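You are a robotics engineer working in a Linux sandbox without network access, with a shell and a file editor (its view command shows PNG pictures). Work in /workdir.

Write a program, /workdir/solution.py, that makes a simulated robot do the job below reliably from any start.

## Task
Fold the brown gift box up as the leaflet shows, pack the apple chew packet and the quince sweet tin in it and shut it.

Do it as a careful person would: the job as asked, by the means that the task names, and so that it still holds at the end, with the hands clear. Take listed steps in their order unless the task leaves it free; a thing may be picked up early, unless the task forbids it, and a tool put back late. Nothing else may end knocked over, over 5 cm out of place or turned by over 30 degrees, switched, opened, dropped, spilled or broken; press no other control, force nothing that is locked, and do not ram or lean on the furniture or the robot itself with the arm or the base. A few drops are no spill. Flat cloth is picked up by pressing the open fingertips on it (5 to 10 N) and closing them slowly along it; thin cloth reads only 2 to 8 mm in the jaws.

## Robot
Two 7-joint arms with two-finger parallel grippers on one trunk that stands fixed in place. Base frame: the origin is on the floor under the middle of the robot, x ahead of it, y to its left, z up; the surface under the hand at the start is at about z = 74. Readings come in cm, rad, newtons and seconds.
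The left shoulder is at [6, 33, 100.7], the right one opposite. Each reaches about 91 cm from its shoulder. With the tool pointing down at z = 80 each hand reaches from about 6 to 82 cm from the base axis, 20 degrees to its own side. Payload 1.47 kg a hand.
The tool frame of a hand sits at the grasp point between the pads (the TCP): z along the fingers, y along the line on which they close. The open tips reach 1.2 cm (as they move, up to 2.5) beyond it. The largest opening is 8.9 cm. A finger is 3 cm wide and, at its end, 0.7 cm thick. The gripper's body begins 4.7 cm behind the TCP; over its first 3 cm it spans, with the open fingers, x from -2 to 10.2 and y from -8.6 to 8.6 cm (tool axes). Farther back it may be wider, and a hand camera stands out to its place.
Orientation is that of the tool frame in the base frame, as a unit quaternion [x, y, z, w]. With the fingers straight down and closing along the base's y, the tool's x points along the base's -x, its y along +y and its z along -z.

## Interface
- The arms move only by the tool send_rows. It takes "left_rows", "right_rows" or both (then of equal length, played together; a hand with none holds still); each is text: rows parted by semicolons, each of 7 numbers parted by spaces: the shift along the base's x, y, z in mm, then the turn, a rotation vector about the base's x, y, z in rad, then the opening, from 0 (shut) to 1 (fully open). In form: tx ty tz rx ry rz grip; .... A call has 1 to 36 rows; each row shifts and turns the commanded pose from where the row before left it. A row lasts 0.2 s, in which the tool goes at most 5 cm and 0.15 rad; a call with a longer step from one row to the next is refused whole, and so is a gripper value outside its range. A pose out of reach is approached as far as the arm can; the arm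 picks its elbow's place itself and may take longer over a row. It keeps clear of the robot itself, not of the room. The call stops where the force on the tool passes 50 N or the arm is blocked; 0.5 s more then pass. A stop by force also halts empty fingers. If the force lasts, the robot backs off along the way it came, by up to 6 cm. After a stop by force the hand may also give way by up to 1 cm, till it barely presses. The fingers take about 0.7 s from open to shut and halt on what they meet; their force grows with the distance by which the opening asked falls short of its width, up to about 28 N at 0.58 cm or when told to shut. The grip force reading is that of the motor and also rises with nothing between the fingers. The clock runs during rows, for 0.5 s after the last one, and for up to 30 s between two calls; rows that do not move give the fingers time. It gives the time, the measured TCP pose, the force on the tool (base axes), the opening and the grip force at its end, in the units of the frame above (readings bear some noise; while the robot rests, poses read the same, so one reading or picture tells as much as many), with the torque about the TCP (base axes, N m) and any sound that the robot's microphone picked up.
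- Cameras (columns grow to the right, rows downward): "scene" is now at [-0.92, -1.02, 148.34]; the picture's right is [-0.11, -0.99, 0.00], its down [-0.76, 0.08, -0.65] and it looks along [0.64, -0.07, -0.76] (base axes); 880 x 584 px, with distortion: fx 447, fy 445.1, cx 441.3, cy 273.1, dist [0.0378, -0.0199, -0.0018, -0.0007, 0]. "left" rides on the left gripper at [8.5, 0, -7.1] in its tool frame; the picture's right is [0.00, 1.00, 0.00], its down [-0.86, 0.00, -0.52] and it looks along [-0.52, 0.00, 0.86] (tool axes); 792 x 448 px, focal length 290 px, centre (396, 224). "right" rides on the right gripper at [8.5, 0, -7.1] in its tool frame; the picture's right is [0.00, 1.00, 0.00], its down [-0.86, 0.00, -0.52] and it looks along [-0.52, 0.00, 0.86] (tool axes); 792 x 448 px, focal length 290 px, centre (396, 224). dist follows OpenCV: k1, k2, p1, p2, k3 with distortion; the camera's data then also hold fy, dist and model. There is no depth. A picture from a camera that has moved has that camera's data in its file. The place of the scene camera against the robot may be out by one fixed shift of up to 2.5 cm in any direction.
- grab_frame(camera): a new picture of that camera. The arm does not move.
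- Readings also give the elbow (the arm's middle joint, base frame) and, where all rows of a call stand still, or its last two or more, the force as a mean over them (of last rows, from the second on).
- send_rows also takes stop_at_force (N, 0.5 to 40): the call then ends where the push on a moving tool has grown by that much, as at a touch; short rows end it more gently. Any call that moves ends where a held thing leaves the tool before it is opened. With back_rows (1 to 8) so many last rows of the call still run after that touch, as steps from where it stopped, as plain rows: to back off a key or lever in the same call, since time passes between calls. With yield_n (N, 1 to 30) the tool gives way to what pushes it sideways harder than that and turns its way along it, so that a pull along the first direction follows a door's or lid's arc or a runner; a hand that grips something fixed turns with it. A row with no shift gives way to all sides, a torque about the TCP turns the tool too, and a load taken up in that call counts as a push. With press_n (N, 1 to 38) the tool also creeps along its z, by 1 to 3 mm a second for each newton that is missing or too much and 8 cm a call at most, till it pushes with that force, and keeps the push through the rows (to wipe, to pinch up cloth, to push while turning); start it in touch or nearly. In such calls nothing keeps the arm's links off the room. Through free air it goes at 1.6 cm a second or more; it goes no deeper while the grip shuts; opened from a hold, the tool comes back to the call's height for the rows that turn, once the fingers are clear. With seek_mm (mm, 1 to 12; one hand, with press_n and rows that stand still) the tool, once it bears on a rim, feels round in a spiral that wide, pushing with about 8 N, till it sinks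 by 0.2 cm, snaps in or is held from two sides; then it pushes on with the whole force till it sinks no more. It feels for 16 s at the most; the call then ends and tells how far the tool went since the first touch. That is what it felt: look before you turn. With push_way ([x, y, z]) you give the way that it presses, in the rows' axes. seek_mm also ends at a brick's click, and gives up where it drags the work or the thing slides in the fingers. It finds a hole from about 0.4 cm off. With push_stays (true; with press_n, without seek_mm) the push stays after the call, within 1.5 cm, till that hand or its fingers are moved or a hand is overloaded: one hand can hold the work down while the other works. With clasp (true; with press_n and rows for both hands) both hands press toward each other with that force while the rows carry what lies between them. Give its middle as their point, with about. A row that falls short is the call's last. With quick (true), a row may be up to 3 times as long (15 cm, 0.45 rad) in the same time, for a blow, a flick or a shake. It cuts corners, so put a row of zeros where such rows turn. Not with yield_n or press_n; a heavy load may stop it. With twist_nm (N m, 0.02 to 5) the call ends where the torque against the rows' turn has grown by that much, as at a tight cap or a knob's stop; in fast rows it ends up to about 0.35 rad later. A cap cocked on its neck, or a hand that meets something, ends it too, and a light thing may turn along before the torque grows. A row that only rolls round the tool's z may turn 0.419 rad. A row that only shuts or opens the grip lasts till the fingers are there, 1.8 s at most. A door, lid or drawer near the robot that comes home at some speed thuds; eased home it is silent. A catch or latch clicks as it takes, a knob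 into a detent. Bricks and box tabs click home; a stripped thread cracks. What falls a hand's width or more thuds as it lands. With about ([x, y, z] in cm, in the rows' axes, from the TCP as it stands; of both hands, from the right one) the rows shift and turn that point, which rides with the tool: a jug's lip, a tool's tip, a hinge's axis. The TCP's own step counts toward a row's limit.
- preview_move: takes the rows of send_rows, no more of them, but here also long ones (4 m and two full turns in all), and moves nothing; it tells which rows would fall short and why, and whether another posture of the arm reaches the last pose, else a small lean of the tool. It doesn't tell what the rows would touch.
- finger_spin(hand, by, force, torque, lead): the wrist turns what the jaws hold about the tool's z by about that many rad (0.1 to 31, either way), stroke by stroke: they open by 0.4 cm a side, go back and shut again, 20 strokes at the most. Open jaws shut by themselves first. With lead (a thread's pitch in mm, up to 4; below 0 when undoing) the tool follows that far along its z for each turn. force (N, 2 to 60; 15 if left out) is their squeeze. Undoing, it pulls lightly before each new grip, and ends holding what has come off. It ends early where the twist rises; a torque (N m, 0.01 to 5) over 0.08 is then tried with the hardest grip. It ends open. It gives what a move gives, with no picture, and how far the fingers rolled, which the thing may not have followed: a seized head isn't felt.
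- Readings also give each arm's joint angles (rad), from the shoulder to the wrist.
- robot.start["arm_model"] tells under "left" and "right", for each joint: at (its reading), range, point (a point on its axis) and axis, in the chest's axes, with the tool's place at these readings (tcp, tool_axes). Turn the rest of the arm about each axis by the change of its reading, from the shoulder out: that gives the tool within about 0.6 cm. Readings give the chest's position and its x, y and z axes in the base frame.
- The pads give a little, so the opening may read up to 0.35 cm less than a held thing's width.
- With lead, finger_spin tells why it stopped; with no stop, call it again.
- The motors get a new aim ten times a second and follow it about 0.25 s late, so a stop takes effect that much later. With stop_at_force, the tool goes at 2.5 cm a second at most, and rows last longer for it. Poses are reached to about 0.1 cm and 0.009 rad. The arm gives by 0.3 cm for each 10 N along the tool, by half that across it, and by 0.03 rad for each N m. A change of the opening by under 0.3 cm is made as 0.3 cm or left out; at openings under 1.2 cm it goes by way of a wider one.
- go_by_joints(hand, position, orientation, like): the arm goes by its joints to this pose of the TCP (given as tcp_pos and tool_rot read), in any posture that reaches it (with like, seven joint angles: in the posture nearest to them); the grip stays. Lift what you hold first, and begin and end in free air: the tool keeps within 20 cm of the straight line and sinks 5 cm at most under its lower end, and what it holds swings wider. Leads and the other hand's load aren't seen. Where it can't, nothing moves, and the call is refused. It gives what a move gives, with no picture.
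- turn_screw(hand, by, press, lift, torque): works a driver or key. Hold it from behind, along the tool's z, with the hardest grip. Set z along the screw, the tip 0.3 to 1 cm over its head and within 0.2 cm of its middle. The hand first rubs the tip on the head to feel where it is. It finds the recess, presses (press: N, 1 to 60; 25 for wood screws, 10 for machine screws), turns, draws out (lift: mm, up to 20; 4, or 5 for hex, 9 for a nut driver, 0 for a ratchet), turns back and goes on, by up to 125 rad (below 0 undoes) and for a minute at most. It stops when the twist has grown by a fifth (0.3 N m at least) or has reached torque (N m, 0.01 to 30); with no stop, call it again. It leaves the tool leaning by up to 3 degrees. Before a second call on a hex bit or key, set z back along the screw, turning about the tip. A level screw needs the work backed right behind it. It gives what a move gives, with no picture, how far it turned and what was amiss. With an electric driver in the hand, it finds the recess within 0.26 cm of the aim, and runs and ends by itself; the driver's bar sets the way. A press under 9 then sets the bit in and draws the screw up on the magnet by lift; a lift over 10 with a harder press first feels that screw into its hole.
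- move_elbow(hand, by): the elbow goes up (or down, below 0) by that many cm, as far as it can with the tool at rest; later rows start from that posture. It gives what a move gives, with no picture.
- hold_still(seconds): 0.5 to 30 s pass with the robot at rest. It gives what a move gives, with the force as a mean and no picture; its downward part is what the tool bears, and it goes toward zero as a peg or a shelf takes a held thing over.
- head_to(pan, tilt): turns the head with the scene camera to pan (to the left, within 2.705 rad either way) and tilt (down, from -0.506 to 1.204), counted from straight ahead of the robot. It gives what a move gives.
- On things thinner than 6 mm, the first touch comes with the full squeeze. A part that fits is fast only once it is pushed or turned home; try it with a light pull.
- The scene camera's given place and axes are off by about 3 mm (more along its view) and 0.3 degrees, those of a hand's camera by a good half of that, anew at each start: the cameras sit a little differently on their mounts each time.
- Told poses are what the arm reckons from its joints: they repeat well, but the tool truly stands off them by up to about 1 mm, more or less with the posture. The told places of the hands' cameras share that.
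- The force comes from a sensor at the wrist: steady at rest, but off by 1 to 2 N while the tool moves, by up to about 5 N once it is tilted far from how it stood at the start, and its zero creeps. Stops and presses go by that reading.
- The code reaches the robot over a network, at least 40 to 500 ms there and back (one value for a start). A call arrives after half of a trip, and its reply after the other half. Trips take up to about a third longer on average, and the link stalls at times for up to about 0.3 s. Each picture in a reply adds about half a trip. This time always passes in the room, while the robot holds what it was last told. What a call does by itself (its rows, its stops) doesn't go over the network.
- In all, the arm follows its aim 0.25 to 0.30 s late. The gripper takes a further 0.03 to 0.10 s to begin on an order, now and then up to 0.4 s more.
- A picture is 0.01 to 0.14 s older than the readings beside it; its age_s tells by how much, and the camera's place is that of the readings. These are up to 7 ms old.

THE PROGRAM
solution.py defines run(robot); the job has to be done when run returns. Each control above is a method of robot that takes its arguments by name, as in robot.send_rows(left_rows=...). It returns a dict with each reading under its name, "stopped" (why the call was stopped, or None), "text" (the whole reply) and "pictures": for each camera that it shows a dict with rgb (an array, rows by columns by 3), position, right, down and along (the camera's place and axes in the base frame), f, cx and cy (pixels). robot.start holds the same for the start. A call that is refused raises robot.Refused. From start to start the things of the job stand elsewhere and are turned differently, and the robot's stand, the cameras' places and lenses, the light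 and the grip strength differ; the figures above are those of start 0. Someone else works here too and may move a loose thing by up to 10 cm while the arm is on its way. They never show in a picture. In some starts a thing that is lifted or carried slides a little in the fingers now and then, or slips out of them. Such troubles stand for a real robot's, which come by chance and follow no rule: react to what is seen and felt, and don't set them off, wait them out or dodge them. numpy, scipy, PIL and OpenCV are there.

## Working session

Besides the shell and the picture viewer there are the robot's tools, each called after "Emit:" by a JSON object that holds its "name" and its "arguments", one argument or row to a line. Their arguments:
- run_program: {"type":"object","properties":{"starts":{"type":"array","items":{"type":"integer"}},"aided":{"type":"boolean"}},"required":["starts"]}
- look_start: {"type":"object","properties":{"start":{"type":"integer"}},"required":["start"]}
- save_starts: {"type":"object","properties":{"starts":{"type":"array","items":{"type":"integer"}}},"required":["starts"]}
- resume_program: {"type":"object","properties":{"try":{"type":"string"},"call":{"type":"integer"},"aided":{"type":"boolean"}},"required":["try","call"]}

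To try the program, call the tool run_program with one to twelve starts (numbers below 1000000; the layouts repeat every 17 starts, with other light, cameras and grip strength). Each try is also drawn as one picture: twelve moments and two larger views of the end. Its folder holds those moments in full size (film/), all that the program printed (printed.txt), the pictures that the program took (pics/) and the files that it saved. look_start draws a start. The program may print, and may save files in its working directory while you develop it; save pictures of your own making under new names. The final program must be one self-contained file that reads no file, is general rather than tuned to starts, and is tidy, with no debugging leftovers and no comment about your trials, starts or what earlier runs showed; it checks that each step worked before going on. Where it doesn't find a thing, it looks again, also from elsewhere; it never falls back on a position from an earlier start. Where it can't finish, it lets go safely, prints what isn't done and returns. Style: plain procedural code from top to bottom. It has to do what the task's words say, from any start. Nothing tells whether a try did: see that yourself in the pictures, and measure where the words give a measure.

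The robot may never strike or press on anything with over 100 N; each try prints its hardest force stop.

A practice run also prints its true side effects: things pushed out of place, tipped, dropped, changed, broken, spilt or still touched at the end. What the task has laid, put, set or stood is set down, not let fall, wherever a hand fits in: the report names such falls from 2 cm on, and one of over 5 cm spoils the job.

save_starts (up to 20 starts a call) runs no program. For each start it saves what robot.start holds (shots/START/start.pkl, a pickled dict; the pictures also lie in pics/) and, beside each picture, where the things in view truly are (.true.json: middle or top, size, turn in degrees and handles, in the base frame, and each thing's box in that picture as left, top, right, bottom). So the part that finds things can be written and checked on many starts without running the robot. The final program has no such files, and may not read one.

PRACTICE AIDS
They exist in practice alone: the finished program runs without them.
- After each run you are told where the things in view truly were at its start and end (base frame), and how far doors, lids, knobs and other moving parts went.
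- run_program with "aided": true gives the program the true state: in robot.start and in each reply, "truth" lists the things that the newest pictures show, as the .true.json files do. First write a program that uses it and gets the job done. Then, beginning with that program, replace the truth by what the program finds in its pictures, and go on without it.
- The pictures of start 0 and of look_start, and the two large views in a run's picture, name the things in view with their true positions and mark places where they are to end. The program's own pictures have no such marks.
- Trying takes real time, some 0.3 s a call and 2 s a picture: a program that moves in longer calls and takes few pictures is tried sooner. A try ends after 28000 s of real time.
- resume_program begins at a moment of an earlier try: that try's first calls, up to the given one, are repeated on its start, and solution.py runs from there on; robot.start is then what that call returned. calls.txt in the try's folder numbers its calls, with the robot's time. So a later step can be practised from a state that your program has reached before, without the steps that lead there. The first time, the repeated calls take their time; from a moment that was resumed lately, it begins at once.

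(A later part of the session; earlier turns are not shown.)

Emit:
{"name": "run_program", "arguments": {
  "starts": [318,401,206,207,501,502,503,504,506,507,508,509],
  "aided": true
}}

```text
start 318: the program ran to its end; ended at 803 s after 341 calls; force stops 0; side effects: none; picture: runs/042_start318/film.png
truly, at the start (base frame, cm): brown gift box middle [58.3, 9.1, 74.1], turned -90.0 degrees; apple chew packet middle [62.5, -31.8, 74.9], turned 147.0 degrees; brown gift box inside top [58.7, 9.2, 74.3], turned -90.0 degrees; quince sweet tin middle [68.5, 36.6, 74.9], turned 13.0 degrees; brown gift box right front ear middle [50.0, -1.8, 74.1], turned to -0.0 degrees (shut 90.0, open 0.0); brown gift box right inner wall middle [58.4, -9.5, 74.1], turned to 0.0 degrees (shut 90.0, open 0.0); brown gift box right wall top middle [58.4, -6.1, 74.1], turned to 0.0 degrees (shut 90.0, open 0.0); brown gift box right outer wall middle [58.4, -2.8, 74.1], turned to -0.0 degrees (shut 90.0, open 0.0); brown gift box left front ear middle [49.9, 19.9, 74.1], turned to -0.0 degrees (shut 90.0, open 0.0); brown gift box front wall middle [49.8, 9.1, 74.1], turned to 0.0 degrees (shut 90.0, open 0.0); brown gift box right back ear middle [66.7, -1.7, 74.1], turned to 0.0 degrees (shut 90.0, open 0.0); brown gift box left wall top middle [58.1, 24.4, 74.1], turned to 0.0 degrees (shut 90.0, open 0.0); brown gift box left outer wall middle [58.2, 21.0, 74.1], turned to -0.0 degrees (shut 90.0, open 0.0); brown gift box left inner wall middle [58.1, 27.8, 74.1], turned to 0.0 degrees (shut 90.0, open 0.0); brown gift box back wall middle [66.7, 9.2, 74.1], turned to -0.0 degrees (shut 90.0, open 0.0); brown gift box left back ear middle [66.5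, 20.1, 74.1], turned to 0.0 degrees (shut 90.0, open 0.0)
truly, at the end (base frame, cm): brown gift box middle [54.0, -0.2, 74.1], turned -91.0 degrees; apple chew packet middle [54.5, 0.0, 75.2], turned -91.0 degrees; brown gift box inside top [54.4, -0.2, 74.3], turned -91.0 degrees; quince sweet tin middle [54.3, -0.1, 77.0], turned -91.0 degrees; brown gift box right wall top middle [53.9, -8.7, 80.3], turned to 89.2 degrees (shut 90.0, open 0.0); brown gift box left wall top middle [54.1, 8.3, 80.2], turned to 93.0 degrees (shut 90.0, open 0.0); brown gift box right front ear middle [50.8, -8.7, 77.1], turned to 89.5 degrees (shut 90.0, open 0.0); brown gift box right outer wall middle [53.9, -9.0, 77.2], turned to 89.5 degrees (shut 90.0, open 0.0); brown gift box left front ear middle [51.1, 8.4, 77.1], turned to 89.5 degrees (shut 90.0, open 0.0); brown gift box left outer wall middle [54.1, 8.7, 77.2], turned to 89.6 degrees (shut 90.0, open 0.0); brown gift box right inner wall middle [53.9, -8.3, 77.3], turned to 90.1 degrees (shut 90.0, open 0.0); brown gift box right lid wing middle [54.0, -7.5, 77.8], turned to 99.6 degrees (shut 90.0, open 0.0); brown gift box left inner wall middle [54.1, 7.9, 77.2], turned to 86.3 degrees (shut 90.0, open 0.0); brown gift box left lid wing middle [54.2, 7.2, 77.8], turned to 98.4 degrees (shut 90.0, open 0.0); brown gift box left back ear middle [57.1, 8.3, 77.0], turned to 89.5 degrees (shut 90.0, open 0.0); brown gift box lid middle [54.0, -0.2, 80.0], turned to 91.3 degrees (shut 90.0, open 0.0)
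truly, parts that move: brown gift box right front ear turns from 90 (shut) to 0 (open) degrees: -0 at the start, -0 to 143.6 on the way, 89.5 at the end; brown gift box right inner wall turns from 90 (shut) to 0 (open) degrees: 0 at the start, 0 to 116.9 on the way, 90.1 at the end; brown gift box right wall top turns from 90 (shut) to 0 (open) degrees: 0 at the start, -0.2 to 94 on the way, 89.2 at the end; brown gift box right outer wall turns from 90 (shut) to 0 (open) degrees: -0 at the start, -0.2 to 90.4 on the way, 89.5 at the end; brown gift box left front ear turns from 90 (shut) to 0 (open) degrees: -0 at the start, -0 to 140.9 on the way, 89.5 at the end; brown gift box front wall turns from 90 (shut) to 0 (open) degrees: 0 at the start, 0 to 127.3 on the way, 89.2 at the end; brown gift box right back ear turns from 90 (shut) to 0 (open) degrees: 0 at the start, -17.9 to 142.8 on the way, 89.5 at the end; brown gift box left wall top turns from 90 (shut) to 0 (open) degrees: 0 at the start, -0.2 to 99.3 on the way, 93 at the end
While raising the front wall: the left hand could not reach.
While packing the apple chew packet: something is in the way of the fingers.
The box is folded, packed and shut.

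start 401: the program ran to its end; ended at 722 s after 312 calls; force stops 0; side effects: none; picture: runs/042_start401/film.png
truly, at the start (base frame, cm): brown gift box middle [54.3, -1.8, 74.1], turned -85.0 degrees; apple chew packet middle [65.4, -37.4, 74.9], turned -80.0 degrees; brown gift box inside top [54.7, -1.7, 74.3], turned -85.0 degrees; quince sweet tin middle [62.9, 34.0, 74.9], turned 84.0 degrees; brown gift box left inner wall middle [52.8, 16.8, 74.1], turned to 0.0 degrees (shut 90.0, open 0.0); brown gift box left front ear middle [45.1, 8.4, 74.1], turned to -0.0 degrees (shut 90.0, open 0.0); brown gift box left wall top middle [53.1, 13.5, 74.1], turned to 0.0 degrees (shut 90.0, open 0.0); brown gift box left outer wall middle [53.3, 10.1, 74.1], turned to -0.0 degrees (shut 90.0, open 0.0); brown gift box left back ear middle [61.7, 9.7, 74.1], turned to 0.0 degrees (shut 90.0, open 0.0); brown gift box front wall middle [45.9, -2.4, 74.1], turned to 0.0 degrees (shut 90.0, open 0.0); brown gift box back wall middle [62.7, -1.1, 74.1], turned to -0.0 degrees (shut 90.0, open 0.0)
truly, at the end (base frame, cm): brown gift box middle [53.9, -0.3, 74.1], turned -89.0 degrees; apple chew packet middle [54.5, -0.4, 75.2], turned -89.0 degrees; brown gift box inside top [54.3, -0.3, 74.3], turned -89.0 degrees; quince sweet tin middle [54.3, 0.0, 77.0], turned 92.0 degrees; brown gift box right wall top middle [54.1, -8.8, 80.3], turned to 89.3 degrees (shut 90.0, open 0.0); brown gift box left wall top middle [53.7, 8.2, 80.2], turned to 93.0 degrees (shut 90.0, open 0.0); brown gift box right front ear middle [51.0, -8.9, 77.1], turned to 89.5 degrees (shut 90.0, open 0.0); brown gift box right outer wall middle [54.1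, -9.1, 77.2], turned to 89.5 degrees (shut 90.0, open 0.0); brown gift box left front ear middle [50.7, 8.2, 77.1], turned to 89.5 degrees (shut 90.0, open 0.0); brown gift box left outer wall middle [53.7, 8.6, 77.2], turned to 89.6 degrees (shut 90.0, open 0.0); brown gift box right inner wall middle [54.1, -8.4, 77.3], turned to 90.1 degrees (shut 90.0, open 0.0); brown gift box right lid wing middle [54.2, -7.7, 77.8], turned to 97.5 degrees (shut 90.0, open 0.0); brown gift box left inner wall middle [53.7, 7.9, 77.2], turned to 86.3 degrees (shut 90.0, open 0.0); brown gift box left lid wing middle [53.8, 7.2, 77.8], turned to 95.2 degrees (shut 90.0, open 0.0); brown gift box left back ear middle [56.7, 8.3, 77.0], turned to 89.5 degrees (shut 90.0, open 0.0); brown gift box lid middle [53.9, -0.3, 80.0], turned to 91.3 degrees (shut 90.0, open 0.0)
truly, parts that move: brown gift box left inner wall turns from 90 (shut) to 0 (open) degrees: 0 at the start, 0 to 106.1 on the way, 86.3 at the end; brown gift box left front ear turns from 90 (shut) to 0 (open) degrees: -0 at the start, -0 to 140.7 on the way, 89.5 at the end; brown gift box left wall top turns from 90 (shut) to 0 (open) degrees: 0 at the start, -0.2 to 99.3 on the way, 93 at the end; brown gift box left outer wall turns from 90 (shut) to 0 (open) degrees: -0 at the start, -0.1 to 90.4 on the way, 89.6 at the end; brown gift box left back ear turns from 90 (shut) to 0 (open) degrees: 0 at the start, -19.8 to 139.7 on the way, 89.5 at the end; brown gift box front wall turns from 90 (shut) to 0 (open) degrees: 0 at the start, 0 to 127.2 on the way, 89.2 at the end; brown gift box back wall turns from 90 (shut) to 0 (open) degrees: -0 at the start, -0.5 to 145 on the way, 91.1 at the end; brown gift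 box left lid wing turns from 90 (shut) to 0 (open) degrees: 0 at the start, 0 to 162.7 on the way, 95.2 at the end
The box is folded, packed and shut.

start 206: the program ran to its end; ended at 738 s after 354 calls; force stops 2, the hardest at 66 N; side effects: none; picture: runs/042_start206/film.png
truly, at the start (base frame, cm): brown gift box middle [58.3, 7.7, 74.1], turned -71.0 degrees; apple chew packet middle [73.6, -29.5, 74.9], turned 94.0 degrees; brown gift box inside top [58.7, 7.8, 74.3], turned -71.0 degrees; quince sweet tin middle [74.1, 39.3, 74.9], turned -118.0 degrees
truly, at the end (base frame, cm): brown gift box middle [54.0, -0.5, 74.1], turned -90.0 degrees; apple chew packet middle [54.5, -0.6, 75.2], turned 90.0 degrees; brown gift box inside top [54.4, -0.5, 74.3], turned -90.0 degrees; quince sweet tin middle [54.3, -0.5, 77.0], turned -90.0 degrees; brown gift box right wall top middle [54.0, -9.0, 80.3], turned to 88.0 degrees (shut 90.0, open 0.0); brown gift box left wall top middle [54.0, 8.0, 80.2], turned to 93.1 degrees (shut 90.0, open 0.0); brown gift box right front ear middle [50.9, -9.0, 77.1], turned to 89.5 degrees (shut 90.0, open 0.0); brown gift box right outer wall middle [54.0, -9.4, 77.2], turned to 89.5 degrees (shut 90.0, open 0.0); brown gift box right inner wall middle [54.0, -8.6, 77.3], turned to 91.3 degrees (shut 90.0, open 0.0); brown gift box left front ear middle [50.9, 8.0, 77.1], turned to 89.5 degrees (shut 90.0, open 0.0); brown gift box right lid wing middle [54.1, -7.8, 77.8], turned to 99.5 degrees (shut 90.0, open 0.0); brown gift box left outer wall middle [54.0, 8.4, 77.2], turned to 89.6 degrees (shut 90.0, open 0.0); brown gift box left inner wall middle [54.0, 7.6, 77.2], turned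 to 86.2 degrees (shut 90.0, open 0.0); brown gift box left lid wing middle [54.1, 6.9, 77.8], turned to 97.7 degrees (shut 90.0, open 0.0); brown gift box left back ear middle [56.9, 8.0, 77.0], turned to 89.5 degrees (shut 90.0, open 0.0); brown gift box lid middle [54.0, -0.5, 80.0], turned to 91.4 degrees (shut 90.0, open 0.0)
truly, parts that move: brown gift box left outer wall turns from 90 (shut) to 0 (open) degrees: -0 at the start, -0 to 90.5 on the way, 89.6 at the end; brown gift box left front ear turns from 90 (shut) to 0 (open) degrees: -0 at the start, -0 to 142 on the way, 89.5 at the end; brown gift box left wall top turns from 90 (shut) to 0 (open) degrees: 0 at the start, -0.2 to 99.3 on the way, 93.1 at the end; brown gift box front wall turns from 90 (shut) to 0 (open) degrees: 0 at the start, 0 to 127.6 on the way, 89.3 at the end; brown gift box left inner wall turns from 90 (shut) to 0 (open) degrees: 0 at the start, 0 to 108.4 on the way, 86.2 at the end; brown gift box left back ear turns from 90 (shut) to 0 (open) degrees: 0 at the start, -17.7 to 139.3 on the way, 89.5 at the end; brown gift box back wall turns from 90 (shut) to 0 (open) degrees: -0 at the start, -0.4 to 144.2 on the way, 91 at the end; brown gift box right front ear turns from 90 (shut) to 0 (open) degrees: -0 at the start, -0 to 140.8 on the way, 89.5 at the end
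While raising the front wall: the left hand could not reach.
While letting go: the left hand was stopped.
While letting go: the left hand was stopped.
While packing the apple chew packet: the apple chew packet is not in the jaws.
The box is folded, packed and shut.

start 207: the program ran to its end; ended at 740 s after 343 calls; force stops 0; side effects: none; picture: runs/042_start207/film.png
truly, at the start (base frame, cm): brown gift box middle [58.5, 4.5, 74.1], turned -94.0 degrees; apple chew packet middle [74.2, -37.3, 74.9], turned -94.0 degrees; brown gift box inside top [58.9, 4.4, 74.3], turned -94.0 degrees; quince sweet tin middle [68.0, 39.0, 74.9], turned -49.0 degrees; brown gift box left front ear middle [51.0, 15.9, 74.1], turned to -0.0 degrees (shut 90.0, open 0.0); brown gift box left inner wall middle [59.8, 23.0, 74.1], turned to 0.0 degrees (shut 90.0, open 0.0); brown gift box left wall top middle [59.6, 19.7, 74.1], turned to 0.0 degrees (shut 90.0, open 0.0); brown gift box left outer wall middle [59.4, 16.3, 74.1], turned to -0.0 degrees (shut 90.0, open 0.0); brown gift box front wall middle [50.1, 5.1, 74.1], turned to 0.0 degrees (shut 90.0, open 0.0); brown gift box left back ear middle [67.6, 14.7, 74.1], turned to 0.0 degrees (shut 90.0, open 0.0); brown gift box back wall middle [67.0, 3.9, 74.1], turned to -0.0 degrees (shut 90.0, open 0.0); brown gift box left lid wing middle [76.0, 13.2, 74.1], turned to 0.0 degrees (shut 90.0, open 0.0); brown gift box right front ear middle [49.5, -5.8, 74.1], turned to -0.0 degrees (shut 90.0, open 0.0); brown gift box lid middle [75.2, 3.3, 74.1], turned to -0.0 degrees (shut 90.0, open 0.0); brown gift box right outer wall middle [57.7, -7.4, 74.1], turned to -0.0 degrees (shut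 90.0, open 0.0)
truly, at the end (base frame, cm): brown gift box middle [53.8, -1.1, 74.1], turned -90.0 degrees; apple chew packet middle [54.3, -1.0, 75.2], turned -89.0 degrees; brown gift box inside top [54.2, -1.1, 74.3], turned -90.0 degrees; quince sweet tin middle [54.2, -1.3, 77.0], turned -90.0 degrees; brown gift box right wall top middle [53.9, -9.6, 80.3], turned to 89.5 degrees (shut 90.0, open 0.0); brown gift box right front ear middle [50.8, -9.6, 77.1], turned to 89.5 degrees (shut 90.0, open 0.0); brown gift box left wall top middle [53.8, 7.4, 80.2], turned to 93.0 degrees (shut 90.0, open 0.0); brown gift box right outer wall middle [53.9, -9.9, 77.2], turned to 89.5 degrees (shut 90.0, open 0.0); brown gift box right inner wall middle [53.9, -9.2, 77.3], turned to 89.8 degrees (shut 90.0, open 0.0); brown gift box right lid wing middle [54.0, -8.6, 77.8], turned to 95.8 degrees (shut 90.0, open 0.0); brown gift box left front ear middle [50.8, 7.4, 77.1], turned to 89.5 degrees (shut 90.0, open 0.0); brown gift box left outer wall middle [53.8, 7.8, 77.2], turned to 89.6 degrees (shut 90.0, open 0.0); brown gift box left inner wall middle [53.8, 7.0, 77.2], turned to 86.3 degrees (shut 90.0, open 0.0); brown gift box left lid wing middle [53.9, 6.4, 77.8], turned to 94.8 degrees (shut 90.0, open 0.0); brown gift box left back ear middle [56.8, 7.4, 77.0], turned to 89.5 degrees (shut 90.0, open 0.0); brown gift box lid middle [53.9, -1.1, 80.0], turned to 91.1 degrees (shut 90.0, open 0.0)
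truly, parts that move: brown gift box left front ear turns from 90 (shut) to 0 (open) degrees: -0 at the start, -0 to 144.9 on the way, 89.5 at the end; brown gift box left inner wall turns from 90 (shut) to 0 (open) degrees: 0 at the start, 0 to 109.3 on the way, 86.3 at the end; brown gift box left wall top turns from 90 (shut) to 0 (open) degrees: 0 at the start, -0.2 to 99.4 on the way, 93 at the end; brown gift box left outer wall turns from 90 (shut) to 0 (open) degrees: -0 at the start, -0 to 90.5 on the way, 89.6 at the end; brown gift box front wall turns from 90 (shut) to 0 (open) degrees: 0 at the start, 0 to 127.5 on the way, 89.2 at the end; brown gift box left back ear turns from 90 (shut) to 0 (open) degrees: 0 at the start, -17.7 to 141 on the way, 89.5 at the end; brown gift box back wall turns from 90 (shut) to 0 (open) degrees: -0 at the start, -0.4 to 91.5 on the way, 91.2 at the end; brown gift box left lid wing turns from 90 (shut) to 0 (open) degrees: 0 at the start, 0 to 165.6 on the way, 94.8 at the end
While raising the front wall: the left hand could not reach.
The box is folded, packed and shut.

start 501: the program ran to its end; ended at 670 s after 312 calls; force stops 0; side effects: none; picture: runs/042_start501/film.png
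truly, at the start (base frame, cm): brown gift box middle [55.8, -1.7, 74.1], turned -90.0 degrees; apple chew packet middle [68.6, -42.4, 74.9], turned -47.0 degrees; brown gift box inside top [56.2, -1.7, 74.3], turned -90.0 degrees; quince sweet tin middle [63.2, 31.4, 74.9], turned 92.0 degrees; brown gift box left front ear middle [47.5, 9.2, 74.1], turned to -0.0 degrees (shut 90.0, open 0.0); brown gift box left wall top middle [55.8, 13.6, 74.1], turned to 0.0 degrees (shut 90.0, open 0.0); brown gift box left inner wall middle [55.8, 16.9, 74.1], turned to 0.0 degrees (shut 90.0, open 0.0); brown gift box left outer wall middle [55.8, 10.2, 74.1], turned to -0.0 degrees (shut 90.0, open 0.0); brown gift box front wall middle [47.4, -1.7, 74.1], turned to 0.0 degrees (shut 90.0, open 0.0); brown gift box left back ear middle [64.1, 9.2, 74.1], turned to 0.0 degrees (shut 90.0, open 0.0); brown gift box back wall middle [64.3, -1.7, 74.1], turned to -0.0 degrees (shut 90.0, open 0.0); brown gift box right front ear middle [47.5, -12.6, 74.1], turned to -0.0 degrees (shut 90.0, open 0.0); brown gift box left lid wing middle [72.6, 8.3, 74.1], turned to 0.0 degrees (shut 90.0, open 0.0); brown gift box right outer wall middle [55.8, -13.6, 74.1], turned to -0.0 degrees (shut 90.0, open 0.0)
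truly, at the end (base frame, cm): brown gift box middle [53.8, -0.7, 74.1], turned -88.0 degrees; apple chew packet middle [54.3, -0.5, 75.2], turned -88.0 degrees; brown gift box inside top [54.2, -0.7, 74.3], turned -88.0 degrees; quince sweet tin middle [54.2, -0.7, 77.0], turned 92.0 degrees; brown gift box right wall top middle [54.1, -9.2, 80.3], turned to 88.9 degrees (shut 90.0, open 0.0); brown gift box left wall top middle [53.5, 7.8, 80.2], turned to 93.0 degrees (shut 90.0, open 0.0); brown gift box right front ear middle [51.0, -9.3, 77.1], turned to 89.5 degrees (shut 90.0, open 0.0); brown gift box right outer wall middle [54.1, -9.5, 77.2], turned to 89.5 degrees (shut 90.0, open 0.0); brown gift box right inner wall middle [54.1, -8.8, 77.3], turned to 90.4 degrees (shut 90.0, open 0.0); brown gift box right lid wing middle [54.1, -8.0, 77.8], turned to 98.7 degrees (shut 90.0, open 0.0); brown gift box left outer wall middle [53.5, 8.2, 77.2], turned to 89.6 degrees (shut 90.0, open 0.0); brown gift box left front ear middle [50.4, 7.7, 77.1], turned to 89.5 degrees (shut 90.0, open 0.0); brown gift box left inner wall middle [53.5, 7.4, 77.2], turned to 86.4 degrees (shut 90.0, open 0.0); brown gift box left lid wing middle [53.6, 6.7, 77.8], turned to 97.7 degrees (shut 90.0, open 0.0); brown gift box left back ear middle [56.5, 7.9, 77.0], turned to 89.5 degrees (shut 90.0, open 0.0); brown gift box lid middle [53.8, -0.7, 80.0], turned to 91.3 degrees (shut 90.0, open 0.0)
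truly, parts that move: brown gift box left front ear turns from 90 (shut) to 0 (open) degrees: -0 at the start, -0 to 141.8 on the way, 89.5 at the end; brown gift box left wall top turns from 90 (shut) to 0 (open) degrees: 0 at the start, -0.2 to 99.3 on the way, 93 at the end; brown gift box left inner wall turns from 90 (shut) to 0 (open) degrees: 0 at the start, 0 to 109 on the way, 86.4 at the end; brown gift box left outer wall turns from 90 (shut) to 0 (open) degrees: -0 at the start, -0 to 90.5 on the way, 89.6 at the end; brown gift box front wall turns from 90 (shut) to 0 (open) degrees: 0 at the start, 0 to 127.6 on the way, 89.2 at the end; brown gift box left back ear turns from 90 (shut) to 0 (open) degrees: 0 at the start, -17.1 to 140.8 on the way, 89.5 at the end; brown gift box back wall turns from 90 (shut) to 0 (open) degrees: -0 at the start, -0.3 to 91.2 on the way, 91.1 at the end; brown gift box right front ear turns from 90 (shut) to 0 (open) degrees: -0 at the start, -0 to 140.6 on the way, 89.5 at the end
The box is folded, packed and shut.

start 502: the program ran to its end; ended at 826 s after 320 calls; force stops 0; side effects: none; picture: runs/042_start502/film.png
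truly, at the start (base frame, cm): brown gift box middle [52.9, -1.0, 74.1], turned -102.0 degrees; apple chew packet middle [63.1, -40.5, 74.9], turned 57.0 degrees; brown gift box inside top [53.3, -1.1, 74.3], turned -102.0 degrees; quince sweet tin middle [66.2, 30.7, 74.9], turned 154.0 degrees; brown gift box right inner wall middle [49.0, -19.2, 74.1], turned to 0.0 degrees (shut 90.0, open 0.0); brown gift box right wall top middle [49.7, -16.0, 74.1], turned to 0.0 degrees (shut 90.0, open 0.0); brown gift box right front ear middle [42.5, -9.9, 74.1], turned to -0.0 degrees (shut 90.0, open 0.0); brown gift box right outer wall middle [50.4, -12.7, 74.1], turned to -0.0 degrees (shut 90.0, open 0.0); brown gift box right back ear middle [58.8, -13.4, 74.1], turned to 0.0 degrees (shut 90.0, open 0.0); brown gift box front wall middle [44.6, 0.7, 74.1], turned to 0.0 degrees (shut 90.0, open 0.0); brown gift box back wall middle [61.2, -2.8, 74.1], turned to -0.0 degrees (shut 90.0, open 0.0); brown gift box right lid wing middle [67.2, -14.2, 74.1], turned to 0.0 degrees (shut 90.0, open 0.0); brown gift box left front ear middle [47.0, 11.3, 74.1], turned to -0.0 degrees (shut 90.0, open 0.0); brown gift box lid middle [69.3, -4.5, 74.1], turned to -0.0 degrees (shut 90.0, open 0.0); brown gift box left outer wall middle [55.3, 10.6, 74.1], turned to -0.0 degrees (shut 90.0, open 0.0); brown gift box left back ear middle [63.3, 7.9, 74.1], turned to 0.0 degrees (shut 90.0, open 0.0)
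truly, at the end (base frame, cm): brown gift box middle [53.6, -0.8, 74.1], turned -89.0 degrees; apple chew packet middle [54.0, -0.6, 75.2], turned 92.0 degrees; brown gift box inside top [54.0, -0.8, 74.3], turned -89.0 degrees; quince sweet tin middle [54.0, -0.8, 77.0], turned 92.0 degrees; brown gift box right wall top middle [53.8, -9.3, 80.3], turned to 88.9 degrees (shut 90.0, open 0.0); brown gift box left wall top middle [53.4, 7.7, 80.2], turned to 93.2 degrees (shut 90.0, open 0.0); brown gift box right front ear middle [50.7, -9.4, 77.1], turned to 89.5 degrees (shut 90.0, open 0.0); brown gift box right outer wall middle [53.8, -9.7, 77.2], turned to 89.5 degrees (shut 90.0, open 0.0); brown gift box right inner wall middle [53.8, -8.9, 77.3], turned to 90.5 degrees (shut 90.0, open 0.0); brown gift box right lid wing middle [53.8, -8.3, 77.8], turned to 95.4 degrees (shut 90.0, open 0.0); brown gift box left outer wall middle [53.4, 8.0, 77.2], turned to 89.6 degrees (shut 90.0, open 0.0); brown gift box left front ear middle [50.3, 7.6, 77.1], turned to 89.5 degrees (shut 90.0, open 0.0); brown gift box left inner wall middle [53.4, 7.3, 77.2], turned to 86.1 degrees (shut 90.0, open 0.0); brown gift box left lid wing middle [53.5, 6.7, 77.8], turned to 93.9 degrees (shut 90.0, open 0.0); brown gift box left back ear middle [56.3, 7.8, 77.0], turned to 89.5 degrees (shut 90.0, open 0.0); brown gift box lid middle [53.6, -0.8, 80.0], turned to 91.0 degrees (shut 90.0, open 0.0)
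truly, parts that move: brown gift box right inner wall turns from 90 (shut) to 0 (open) degrees: 0 at the start, 0 to 118 on the way, 90.5 at the end; brown gift box right wall top turns from 90 (shut) to 0 (open) degrees: 0 at the start, -0.2 to 93.3 on the way, 88.9 at the end; brown gift box right front ear turns from 90 (shut) to 0 (open) degrees: -0 at the start, -0 to 140.2 on the way, 89.5 at the end; brown gift box right outer wall turns from 90 (shut) to 0 (open) degrees: -0 at the start, -0 to 90.5 on the way, 89.5 at the end; brown gift box right back ear turns from 90 (shut) to 0 (open) degrees: 0 at the start, -17.9 to 141.7 on the way, 89.5 at the end; brown gift box front wall turns from 90 (shut) to 0 (open) degrees: 0 at the start, 0 to 126.8 on the way, 89.2 at the end; brown gift box back wall turns from 90 (shut) to 0 (open) degrees: -0 at the start, -0.4 to 144.2 on the way, 91.2 at the end; brown gift box right lid wing turns from 90 (shut) to 0 (open) degrees: 0 at the start, 0 to 162.2 on the way, 95.4 at the end
While packing the apple chew packet: something is in the way of the fingers.
The box is folded, packed and shut.

start 503: the program ran to its end; ended at 733 s after 325 calls; force stops 0; side effects: none; picture: runs/042_start503/film.png
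truly, at the start (base frame, cm): brown gift box middle [54.3, -1.8, 74.1], turned -85.0 degrees; apple chew packet middle [65.4, -37.4, 74.9], turned -80.0 degrees; brown gift box inside top [54.7, -1.7, 74.3], turned -85.0 degrees; quince sweet tin middle [62.9, 34.0, 74.9], turned 84.0 degrees; brown gift box right front ear middle [46.9, -13.3, 74.1], turned to -0.0 degrees (shut 90.0, open 0.0); brown gift box right outer wall middle [55.2, -13.6, 74.1], turned to -0.0 degrees (shut 90.0, open 0.0); brown gift box right wall top middle [55.5, -17.0, 74.1], turned to 0.0 degrees (shut 90.0, open 0.0); brown gift box right inner wall middle [55.8, -20.3, 74.1], turned to 0.0 degrees (shut 90.0, open 0.0); brown gift box front wall middle [45.9, -2.4, 74.1], turned to 0.0 degrees (shut 90.0, open 0.0); brown gift box right back ear middle [63.4, -12.0, 74.1], turned to 0.0 degrees (shut 90.0, open 0.0); brown gift box back wall middle [62.7, -1.1, 74.1], turned to -0.0 degrees (shut 90.0, open 0.0); brown gift box left front ear middle [45.1, 8.4, 74.1], turned to -0.0 degrees (shut 90.0, open 0.0); brown gift box left outer wall middle [53.3, 10.1, 74.1], turned to -0.0 degrees (shut 90.0, open 0.0); brown gift box right lid wing middle [71.8, -10.4, 74.1], turned to 0.0 degrees (shut 90.0, open 0.0); brown gift box left wall top middle [53.1, 13.5, 74.1], turned to 0.0 degrees (shut 90.0, open 0.0); brown gift box left back ear middle [61.7, 9.7, 74.1], turned to 0.0 degrees (shut 90.0, open 0.0)
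truly, at the end (base frame, cm): brown gift box middle [53.8, -0.4, 74.1], turned -89.0 degrees; apple chew packet middle [54.3, -0.4, 75.2], turned -88.0 degrees; brown gift box inside top [54.2, -0.4, 74.3], turned -89.0 degrees; quince sweet tin middle [54.2, -0.5, 77.0], turned 92.0 degrees; brown gift box right wall top middle [54.0, -8.9, 80.3], turned to 88.3 degrees (shut 90.0, open 0.0); brown gift box left wall top middle [53.6, 8.1, 80.2], turned to 93.0 degrees (shut 90.0, open 0.0); brown gift box right front ear middle [50.9, -9.0, 77.1], turned to 89.5 degrees (shut 90.0, open 0.0); brown gift box right outer wall middle [54.0, -9.3, 77.2], turned to 89.5 degrees (shut 90.0, open 0.0); brown gift box right inner wall middle [54.0, -8.6, 77.3], turned to 91.0 degrees (shut 90.0, open 0.0); brown gift box left front ear middle [50.5, 8.0, 77.1], turned to 89.5 degrees (shut 90.0, open 0.0); brown gift box left outer wall middle [53.5, 8.4, 77.2], turned to 89.6 degrees (shut 90.0, open 0.0); brown gift box right lid wing middle [54.1, -7.8, 77.8], turned to 97.4 degrees (shut 90.0, open 0.0); brown gift box left inner wall middle [53.6, 7.7, 77.2], turned to 86.3 degrees (shut 90.0, open 0.0); brown gift box left lid wing middle [53.7, 6.9, 77.8], turned to 99.8 degrees (shut 90.0, open 0.0); brown gift box left back ear middle [56.5, 8.2, 77.0], turned to 89.5 degrees (shut 90.0, open 0.0); brown gift box lid middle [53.8, -0.4, 80.0], turned to 91.3 degrees (shut 90.0, open 0.0)
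truly, parts that move: brown gift box right front ear turns from 90 (shut) to 0 (open) degrees: -0 at the start, -0 to 141 on the way, 89.5 at the end; brown gift box right outer wall turns from 90 (shut) to 0 (open) degrees: -0 at the start, -0 to 90.5 on the way, 89.5 at the end; brown gift box right wall top turns from 90 (shut) to 0 (open) degrees: 0 at the start, -0.2 to 93.9 on the way, 88.3 at the end; brown gift box right inner wall turns from 90 (shut) to 0 (open) degrees: 0 at the start, 0 to 120.3 on the way, 91 at the end; brown gift box front wall turns from 90 (shut) to 0 (open) degrees: 0 at the start, 0 to 127.6 on the way, 89.3 at the end; brown gift box right back ear turns from 90 (shut) to 0 (open) degrees: 0 at the start, -15.9 to 142.2 on the way, 89.5 at the end; brown gift box back wall turns from 90 (shut) to 0 (open) degrees: -0 at the start, -0.4 to 143.4 on the way, 91.1 at the end; brown gift box left front ear turns from 90 (shut) to 0 (open) degrees: -0 at the start, -0 to 140.6 on the way, 89.5 at the end
The box is folded, packed and shut.

start 504: the program ran to its end; ended at 752 s after 330 calls; force stops 0; side effects: none; picture: runs/042_start504/film.png
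truly, at the start (base frame, cm): brown gift box middle [54.8, -3.2, 74.1], turned -100.0 degrees; apple chew packet middle [69.4, -40.3, 74.9], turned -56.0 degrees; brown gift box inside top [55.2, -3.3, 74.3], turned -100.0 degrees; quince sweet tin middle [65.6, 28.8, 74.9], turned 170.0 degrees; brown gift box right inner wall middle [51.6, -21.5, 74.1], turned to 0.0 degrees (shut 90.0, open 0.0); brown gift box right wall top middle [52.2, -18.2, 74.1], turned to 0.0 degrees (shut 90.0, open 0.0); brown gift box right back ear middle [61.1, -15.3, 74.1], turned to 0.0 degrees (shut 90.0, open 0.0); brown gift box right outer wall middle [52.8, -14.9, 74.1], turned to -0.0 degrees (shut 90.0, open 0.0); brown gift box right lid wing middle [69.6, -15.9, 74.1], turned to 0.0 degrees (shut 90.0, open 0.0); brown gift box left front ear middle [48.6, 9.0, 74.1], turned to -0.0 degrees (shut 90.0, open 0.0); brown gift box right front ear middle [44.8, -12.4, 74.1], turned to -0.0 degrees (shut 90.0, open 0.0); brown gift box left wall top middle [57.5, 11.9, 74.1], turned to 0.0 degrees (shut 90.0, open 0.0); brown gift box left inner wall middle [58.1, 15.1, 74.1], turned to 0.0 degrees (shut 90.0, open 0.0); brown gift box left outer wall middle [56.9, 8.5, 74.1], turned to -0.0 degrees (shut 90.0, open 0.0); brown gift box back wall middle [63.2, -4.7, 74.1], turned to -0.0 degrees (shut 90.0, open 0.0); brown gift box lid middle [71.3, -6.1, 74.1], turned to -0.0 degrees (shut 90.0, open 0.0)
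truly, at the end (base frame, cm): brown gift box middle [54.4, -0.3, 74.1], turned -89.0 degrees; apple chew packet middle [54.9, -0.1, 75.2], turned -89.0 degrees; brown gift box inside top [54.8, -0.3, 74.3], turned -89.0 degrees; quince sweet tin middle [54.9, -0.1, 77.0], turned 91.0 degrees; brown gift box right wall top middle [54.6, -8.9, 80.3], turned to 88.2 degrees (shut 90.0, open 0.0); brown gift box left wall top middle [54.3, 8.2, 80.2], turned to 93.0 degrees (shut 90.0, open 0.0); brown gift box right front ear middle [51.5, -8.9, 77.1], turned to 89.5 degrees (shut 90.0, open 0.0); brown gift box right outer wall middle [54.6, -9.2, 77.2], turned to 89.5 degrees (shut 90.0, open 0.0); brown gift box right inner wall middle [54.6, -8.5, 77.3], turned to 91.1 degrees (shut 90.0, open 0.0); brown gift box left front ear middle [51.3, 8.1, 77.1], turned to 89.5 degrees (shut 90.0, open 0.0); brown gift box left outer wall middle [54.3, 8.5, 77.2], turned to 89.6 degrees (shut 90.0, open 0.0); brown gift box right lid wing middle [54.7, -7.7, 77.8], turned to 99.0 degrees (shut 90.0, open 0.0); brown gift box left inner wall middle [54.3, 7.8, 77.2], turned to 86.3 degrees (shut 90.0, open 0.0); brown gift box left lid wing middle [54.4, 7.0, 77.8], turned to 98.4 degrees (shut 90.0, open 0.0); brown gift box left back ear middle [57.3, 8.2, 77.0], turned to 89.5 degrees (shut 90.0, open 0.0); brown gift box lid middle [54.5, -0.3, 80.0], turned to 91.4 degrees (shut 90.0, open 0.0)
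truly, parts that move: brown gift box right inner wall turns from 90 (shut) to 0 (open) degrees: 0 at the start, 0 to 120.1 on the way, 91.1 at the end; brown gift box right wall top turns from 90 (shut) to 0 (open) degrees: 0 at the start, -0.2 to 94.7 on the way, 88.2 at the end; brown gift box right back ear turns from 90 (shut) to 0 (open) degrees: 0 at the start, -17.4 to 142.2 on the way, 89.5 at the end; brown gift box right outer wall turns from 90 (shut) to 0 (open) degrees: -0 at the start, -0 to 90.5 on the way, 89.5 at the end; brown gift box right lid wing turns from 90 (shut) to 0 (open) degrees: 0 at the start, 0 to 169 on the way, 99 at the end; brown gift box left front ear turns from 90 (shut) to 0 (open) degrees: -0 at the start, -0 to 140.4 on the way, 89.5 at the end; brown gift box right front ear turns from 90 (shut) to 0 (open) degrees: -0 at the start, -0 to 142 on the way, 89.5 at the end; brown gift box left wall top turns from 90 (shut) to 0 (open) degrees: 0 at the start, -0.2 to 99.2 on the way, 93 at the end
The box is folded, packed and shut.

start 506: the program ran to its end; ended at 730 s after 310 calls; force stops 0; side effects: none; picture: runs/042_start506/film.png
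truly, at the start (base frame, cm): brown gift box middle [53.3, -3.7, 74.1], turned -85.0 degrees; apple chew packet middle [68.6, -41.5, 74.9], turned 68.0 degrees; brown gift box inside top [53.7, -3.7, 74.3], turned -85.0 degrees; quince sweet tin middle [64.8, 34.1, 74.9], turned 18.0 degrees; brown gift box right inner wall middle [54.8, -22.2, 74.1], turned to 0.0 degrees (shut 90.0, open 0.0); brown gift box right wall top middle [54.6, -18.9, 74.1], turned to 0.0 degrees (shut 90.0, open 0.0); brown gift box right front ear middle [45.9, -15.2, 74.1], turned to -0.0 degrees (shut 90.0, open 0.0); brown gift box left inner wall middle [51.7, 14.9, 74.1], turned to 0.0 degrees (shut 90.0, open 0.0); brown gift box right outer wall middle [54.3, -15.6, 74.1], turned to -0.0 degrees (shut 90.0, open 0.0); brown gift box left front ear middle [44.1, 6.4, 74.1], turned to -0.0 degrees (shut 90.0, open 0.0); brown gift box left wall top middle [52.0, 11.5, 74.1], turned to 0.0 degrees (shut 90.0, open 0.0); brown gift box left outer wall middle [52.3, 8.2, 74.1], turned to -0.0 degrees (shut 90.0, open 0.0); brown gift box right back ear middle [62.5, -13.8, 74.1], turned to 0.0 degrees (shut 90.0, open 0.0); brown gift box left back ear middle [60.7, 7.8, 74.1], turned to 0.0 degrees (shut 90.0, open 0.0); brown gift box front wall middle [44.9, -4.4, 74.1], turned to 0.0 degrees (shut 90.0, open 0.0); brown gift box back wall middle [61.7, -3.0, 74.1], turned to -0.0 degrees (shut 90.0, open 0.0)
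truly, at the end (base frame, cm): brown gift box middle [53.7, -0.8, 74.1], turned -91.0 degrees; apple chew packet middle [54.4, -0.8, 75.2], turned 89.0 degrees; brown gift box inside top [54.1, -0.8, 74.3], turned -91.0 degrees; quince sweet tin middle [54.2, -0.9, 77.0], turned -91.0 degrees; brown gift box right wall top middle [53.6, -9.3, 80.3], turned to 88.5 degrees (shut 90.0, open 0.0); brown gift box left wall top middle [53.8, 7.8, 80.2], turned to 93.0 degrees (shut 90.0, open 0.0); brown gift box right front ear middle [50.6, -9.2, 77.1], turned to 89.5 degrees (shut 90.0, open 0.0); brown gift box right outer wall middle [53.6, -9.6, 77.2], turned to 89.5 degrees (shut 90.0, open 0.0); brown gift box right inner wall middle [53.6, -8.9, 77.3], turned to 90.9 degrees (shut 90.0, open 0.0); brown gift box right lid wing middle [53.7, -8.1, 77.8], turned to 98.4 degrees (shut 90.0, open 0.0); brown gift box left front ear middle [50.7, 7.8, 77.1], turned to 89.5 degrees (shut 90.0, open 0.0); brown gift box left outer wall middle [53.8, 8.1, 77.2], turned to 89.6 degrees (shut 90.0, open 0.0); brown gift box left inner wall middle [53.8, 7.4, 77.2], turned to 86.3 degrees (shut 90.0, open 0.0); brown gift box left lid wing middle [53.9, 6.6, 77.8], turned to 98.7 degrees (shut 90.0, open 0.0); brown gift box left back ear middle [56.7, 7.7, 77.0], turned to 89.5 degrees (shut 90.0, open 0.0); brown gift box lid middle [53.7, -0.8, 80.0], turned to 91.3 degrees (shut 90.0, open 0.0)
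truly, parts that move: brown gift box right inner wall turns from 90 (shut) to 0 (open) degrees: 0 at the start, 0 to 119.4 on the way, 90.9 at the end; brown gift box right wall top turns from 90 (shut) to 0 (open) degrees: 0 at the start, -0.2 to 93.6 on the way, 88.5 at the end; brown gift box right front ear turns from 90 (shut) to 0 (open) degrees: -0 at the start, -0 to 139.4 on the way, 89.5 at the end; brown gift box left inner wall turns from 90 (shut) to 0 (open) degrees: 0 at the start, 0 to 110.7 on the way, 86.3 at the end; brown gift box right outer wall turns from 90 (shut) to 0 (open) degrees: -0 at the start, -0.1 to 90.5 on the way, 89.5 at the end; brown gift box left front ear turns from 90 (shut) to 0 (open) degrees: -0 at the start, -0 to 141.1 on the way, 89.5 at the end; brown gift box left wall top turns from 90 (shut) to 0 (open) degrees: 0 at the start, -0.2 to 99.3 on the way, 93 at the end; brown gift box left outer wall turns from 90 (shut) to 0 (open) degrees: -0 at the start, -0 to 90.4 on the way, 89.6 at the end
The box is folded, packed and shut.

start 507: the program ran to its end; ended at 730 s after 325 calls; force stops 0; side effects: none; picture: runs/042_start507/film.png
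truly, at the start (base frame, cm): brown gift box middle [53.5, 9.8, 74.1], turned -94.0 degrees; apple chew packet middle [63.6, -25.5, 74.9], turned -86.0 degrees; brown gift box inside top [53.9, 9.7, 74.3], turned -94.0 degrees; quince sweet tin middle [69.3, 39.5, 74.9], turned -92.0 degrees; brown gift box right inner wall middle [52.1, -8.8, 74.1], turned to 0.0 degrees (shut 90.0, open 0.0); brown gift box right wall top middle [52.4, -5.5, 74.1], turned to 0.0 degrees (shut 90.0, open 0.0); brown gift box right front ear middle [44.4, -0.5, 74.1], turned to -0.0 degrees (shut 90.0, open 0.0); brown gift box right outer wall middle [52.6, -2.1, 74.1], turned to -0.0 degrees (shut 90.0, open 0.0); brown gift box right back ear middle [61.0, -1.7, 74.1], turned to 0.0 degrees (shut 90.0, open 0.0); brown gift box front wall middle [45.1, 10.4, 74.1], turned to 0.0 degrees (shut 90.0, open 0.0); brown gift box left front ear middle [46.0, 21.2, 74.1], turned to -0.0 degrees (shut 90.0, open 0.0); brown gift box back wall middle [61.9, 9.1, 74.1], turned to -0.0 degrees (shut 90.0, open 0.0); brown gift box right lid wing middle [69.5, -1.4, 74.1], turned to 0.0 degrees (shut 90.0, open 0.0); brown gift box left outer wall middle [54.4, 21.6, 74.1], turned to -0.0 degrees (shut 90.0, open 0.0); brown gift box left wall top middle [54.6, 25.0, 74.1], turned to 0.0 degrees (shut 90.0, open 0.0); brown gift box left inner wall middle [54.9, 28.3, 74.1], turned to 0.0 degrees (shut 90.0, open 0.0)
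truly, at the end (base frame, cm): brown gift box middle [54.0, -0.6, 74.1], turned -89.0 degrees; apple chew packet middle [54.6, -0.9, 75.2], turned -89.0 degrees; brown gift box inside top [54.4, -0.6, 74.3], turned -89.0 degrees; quince sweet tin middle [54.6, -0.9, 77.0], turned -89.0 degrees; brown gift box right wall top middle [54.2, -9.1, 80.3], turned to 88.8 degrees (shut 90.0, open 0.0); brown gift box left wall top middle [53.9, 7.9, 80.2], turned to 93.4 degrees (shut 90.0, open 0.0); brown gift box right front ear middle [51.1, -9.2, 77.1], turned to 89.5 degrees (shut 90.0, open 0.0); brown gift box right outer wall middle [54.2, -9.5, 77.2], turned to 89.5 degrees (shut 90.0, open 0.0); brown gift box right inner wall middle [54.1, -8.8, 77.3], turned to 90.6 degrees (shut 90.0, open 0.0); brown gift box right lid wing middle [54.2, -8.0, 77.8], turned to 98.2 degrees (shut 90.0, open 0.0); brown gift box left front ear middle [50.9, 7.9, 77.1], turned to 89.5 degrees (shut 90.0, open 0.0); brown gift box left outer wall middle [53.9, 8.2, 77.2], turned to 89.6 degrees (shut 90.0, open 0.0); brown gift box left inner wall middle [54.0, 7.5, 77.2], turned to 85.9 degrees (shut 90.0, open 0.0); brown gift box left lid wing middle [54.1, 6.8, 77.8], turned to 98.3 degrees (shut 90.0, open 0.0); brown gift box left back ear middle [56.9, 7.9, 77.0], turned to 89.5 degrees (shut 90.0, open 0.0); brown gift box lid middle [54.1, -0.6, 80.0], turned to 91.3 degrees (shut 90.0, open 0.0)
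truly, parts that move: brown gift box right inner wall turns from 90 (shut) to 0 (open) degrees: 0 at the start, 0 to 118.9 on the way, 90.6 at the end; brown gift box right wall top turns from 90 (shut) to 0 (open) degrees: 0 at the start, -0.2 to 94 on the way, 88.8 at the end; brown gift box right front ear turns from 90 (shut) to 0 (open) degrees: -0 at the start, -0 to 143.1 on the way, 89.5 at the end; brown gift box right outer wall turns from 90 (shut) to 0 (open) degrees: -0 at the start, -0 to 90.4 on the way, 89.5 at the end; brown gift box right back ear turns from 90 (shut) to 0 (open) degrees: 0 at the start, -17.6 to 142.6 on the way, 89.5 at the end; brown gift box front wall turns from 90 (shut) to 0 (open) degrees: 0 at the start, 0 to 127.8 on the way, 89.3 at the end; brown gift box left front ear turns from 90 (shut) to 0 (open) degrees: -0 at the start, -0 to 141.4 on the way, 89.5 at the end; brown gift box back wall turns from 90 (shut) to 0 (open) degrees: -0 at the start, -0.4 to 144.1 on the way, 91.1 at the end
While raising the front wall: the left hand could not reach.
The box is folded, packed and shut.

start 508: the program ran to its end; ended at 718 s after 322 calls; force stops 0; side effects: none; picture: runs/042_start508/film.png
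truly, at the start (base frame, cm): brown gift box middle [52.5, 8.5, 74.1], turned -69.0 degrees; apple chew packet middle [62.1, -32.6, 74.9], turned 135.0 degrees; brown gift box inside top [52.9, 8.7, 74.3], turned -69.0 degrees; quince sweet tin middle [68.4, 40.1, 74.9], turned -33.0 degrees; brown gift box right front ear middle [48.7, -4.6, 74.1], turned to -0.0 degrees (shut 90.0, open 0.0); brown gift box right inner wall middle [59.3, -8.8, 74.1], turned to 0.0 degrees (shut 90.0, open 0.0); brown gift box right wall top middle [58.1, -5.7, 74.1], turned to 0.0 degrees (shut 90.0, open 0.0); brown gift box right outer wall middle [56.9, -2.6, 74.1], turned to -0.0 degrees (shut 90.0, open 0.0); brown gift box front wall middle [44.7, 5.5, 74.1], turned to 0.0 degrees (shut 90.0, open 0.0); brown gift box right back ear middle [64.2, 1.4, 74.1], turned to 0.0 degrees (shut 90.0, open 0.0); brown gift box left front ear middle [40.8, 15.6, 74.1], turned to -0.0 degrees (shut 90.0, open 0.0); brown gift box back wall middle [60.4, 11.6, 74.1], turned to -0.0 degrees (shut 90.0, open 0.0); brown gift box left outer wall middle [48.2, 19.6, 74.1], turned to -0.0 degrees (shut 90.0, open 0.0); brown gift box right lid wing middle [71.8, 5.3, 74.1], turned to 0.0 degrees (shut 90.0, open 0.0)
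truly, at the end (base frame, cm): brown gift box middle [53.7, -0.6, 74.1], turned -90.0 degrees; apple chew packet middle [54.2, -0.5, 75.2], turned 90.0 degrees; brown gift box inside top [54.1, -0.6, 74.3], turned -90.0 degrees; quince sweet tin middle [54.1, -0.5, 77.0], turned -91.0 degrees; brown gift box right wall top middle [53.7, -9.2, 80.3], turned to 88.2 degrees (shut 90.0, open 0.0); brown gift box left wall top middle [53.8, 7.9, 80.2], turned to 92.9 degrees (shut 90.0, open 0.0); brown gift box right front ear middle [50.6, -9.1, 77.1], turned to 89.5 degrees (shut 90.0, open 0.0); brown gift box right outer wall middle [53.7, -9.5, 77.2], turned to 89.5 degrees (shut 90.0, open 0.0); brown gift box right inner wall middle [53.7, -8.8, 77.3], turned to 91.1 degrees (shut 90.0, open 0.0); brown gift box right lid wing middle [53.8, -8.0, 77.8], turned to 97.8 degrees (shut 90.0, open 0.0); brown gift box left front ear middle [50.7, 7.9, 77.1], turned to 89.5 degrees (shut 90.0, open 0.0); brown gift box left outer wall middle [53.8, 8.2, 77.2], turned to 89.6 degrees (shut 90.0, open 0.0); brown gift box left inner wall middle [53.8, 7.5, 77.2], turned to 86.4 degrees (shut 90.0, open 0.0); brown gift box left lid wing middle [53.9, 6.7, 77.8], turned to 99.1 degrees (shut 90.0, open 0.0); brown gift box left back ear middle [56.7, 7.9, 77.0], turned to 89.5 degrees (shut 90.0, open 0.0); brown gift box lid middle [53.8, -0.6, 80.0], turned to 91.3 degrees (shut 90.0, open 0.0)
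truly, parts that move: brown gift box right front ear turns from 90 (shut) to 0 (open) degrees: -0 at the start, -0 to 139.7 on the way, 89.5 at the end; brown gift box right inner wall turns from 90 (shut) to 0 (open) degrees: 0 at the start, 0 to 121.3 on the way, 91.1 at the end; brown gift box right wall top turns from 90 (shut) to 0 (open) degrees: 0 at the start, -0.2 to 93.3 on the way, 88.2 at the end; brown gift box right outer wall turns from 90 (shut) to 0 (open) degrees: -0 at the start, -0 to 90.5 on the way, 89.5 at the end; brown gift box front wall turns from 90 (shut) to 0 (open) degrees: 0 at the start, 0 to 127.7 on the way, 89.2 at the end; brown gift box right back ear turns from 90 (shut) to 0 (open) degrees: 0 at the start, -16.3 to 137.7 on the way, 89.5 at the end; brown gift box left front ear turns from 90 (shut) to 0 (open) degrees: -0 at the start, -0 to 142.3 on the way, 89.5 at the end; brown gift box back wall turns from 90 (shut) to 0 (open) degrees: -0 at the start, -0.3 to 92.5 on the way, 91.1 at the end
The box is folded, packed and shut.

start 509: the program ran to its end; ended at 677 s after 312 calls; force stops 0; side effects: none; picture: runs/042_start509/film.png
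truly, at the start (base frame, cm): brown gift box middle [55.2, -6.9, 74.1], turned -90.0 degrees; apple chew packet middle [65.4, -36.3, 74.9], turned -179.0 degrees; brown gift box inside top [55.6, -6.9, 74.3], turned -90.0 degrees; quince sweet tin middle [67.7, 38.2, 74.9], turned 6.0 degrees; brown gift box left front ear middle [46.9, 4.0, 74.1], turned to -0.0 degrees (shut 90.0, open 0.0); brown gift box left inner wall middle [55.2, 11.7, 74.1], turned to 0.0 degrees (shut 90.0, open 0.0); brown gift box left wall top middle [55.2, 8.4, 74.1], turned to 0.0 degrees (shut 90.0, open 0.0); brown gift box left outer wall middle [55.2, 5.0, 74.1], turned to -0.0 degrees (shut 90.0, open 0.0); brown gift box right front ear middle [46.8, -17.7, 74.1], turned to -0.0 degrees (shut 90.0, open 0.0); brown gift box front wall middle [46.7, -6.9, 74.1], turned to 0.0 degrees (shut 90.0, open 0.0); brown gift box right outer wall middle [55.1, -18.8, 74.1], turned to -0.0 degrees (shut 90.0, open 0.0); brown gift box right wall top middle [55.1, -22.2, 74.1], turned to 0.0 degrees (shut 90.0, open 0.0); brown gift box left back ear middle [63.5, 4.0, 74.1], turned to 0.0 degrees (shut 90.0, open 0.0); brown gift box right inner wall middle [55.1, -25.5, 74.1], turned to 0.0 degrees (shut 90.0, open 0.0); brown gift box right back ear middle [63.5, -17.8, 74.1], turned to 0.0 degrees (shut 90.0, open 0.0); brown gift box back wall middle [63.6, -6.9, 74.1], turned to -0.0 degrees (shut 90.0, open 0.0)
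truly, at the end (base frame, cm): brown gift box middle [54.2, -0.1, 74.1], turned -91.0 degrees; apple chew packet middle [54.6, -0.1, 75.2], turned -91.0 degrees; brown gift box inside top [54.6, -0.1, 74.3], turned -91.0 degrees; quince sweet tin middle [54.5, 0.2, 77.0], turned -91.0 degrees; brown gift box right wall top middle [54.0, -8.7, 80.3], turned to 89.3 degrees (shut 90.0, open 0.0); brown gift box left wall top middle [54.3, 8.4, 80.2], turned to 93.1 degrees (shut 90.0, open 0.0); brown gift box right front ear middle [51.0, -8.6, 77.1], turned to 89.5 degrees (shut 90.0, open 0.0); brown gift box right outer wall middle [54.0, -9.0, 77.2], turned to 89.5 degrees (shut 90.0, open 0.0); brown gift box left front ear middle [51.3, 8.4, 77.1], turned to 89.5 degrees (shut 90.0, open 0.0); brown gift box left outer wall middle [54.4, 8.7, 77.2], turned to 89.6 degrees (shut 90.0, open 0.0); brown gift box right inner wall middle [54.0, -8.3, 77.3], turned to 90.1 degrees (shut 90.0, open 0.0); brown gift box right lid wing middle [54.1, -7.6, 77.8], turned to 95.8 degrees (shut 90.0, open 0.0); brown gift box left inner wall middle [54.3, 8.0, 77.2], turned to 86.3 degrees (shut 90.0, open 0.0); brown gift box left lid wing middle [54.4, 7.3, 77.8], turned to 95.5 degrees (shut 90.0, open 0.0); brown gift box left back ear middle [57.3, 8.3, 77.0], turned to 89.5 degrees (shut 90.0, open 0.0); brown gift box lid middle [54.2, -0.1, 80.0], turned to 91.1 degrees (shut 90.0, open 0.0)
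truly, parts that move: brown gift box left front ear turns from 90 (shut) to 0 (open) degrees: -0 at the start, -0 to 141.5 on the way, 89.5 at the end; brown gift box left inner wall turns from 90 (shut) to 0 (open) degrees: 0 at the start, 0 to 106 on the way, 86.3 at the end; brown gift box left wall top turns from 90 (shut) to 0 (open) degrees: 0 at the start, -0.2 to 99.3 on the way, 93.1 at the end; brown gift box left outer wall turns from 90 (shut) to 0 (open) degrees: -0 at the start, -0 to 90.5 on the way, 89.6 at the end; brown gift box right front ear turns from 90 (shut) to 0 (open) degrees: -0 at the start, -0 to 143.1 on the way, 89.5 at the end; brown gift box front wall turns from 90 (shut) to 0 (open) degrees: 0 at the start, 0 to 127.3 on the way, 89.2 at the end; brown gift box right outer wall turns from 90 (shut) to 0 (open) degrees: -0 at the start, -0 to 90.4 on the way, 89.5 at the end; brown gift box right wall top turns from 90 (shut) to 0 (open) degrees: 0 at the start, -0.2 to 94 on the way, 89.3 at the end
The box is folded, packed and shut.
```

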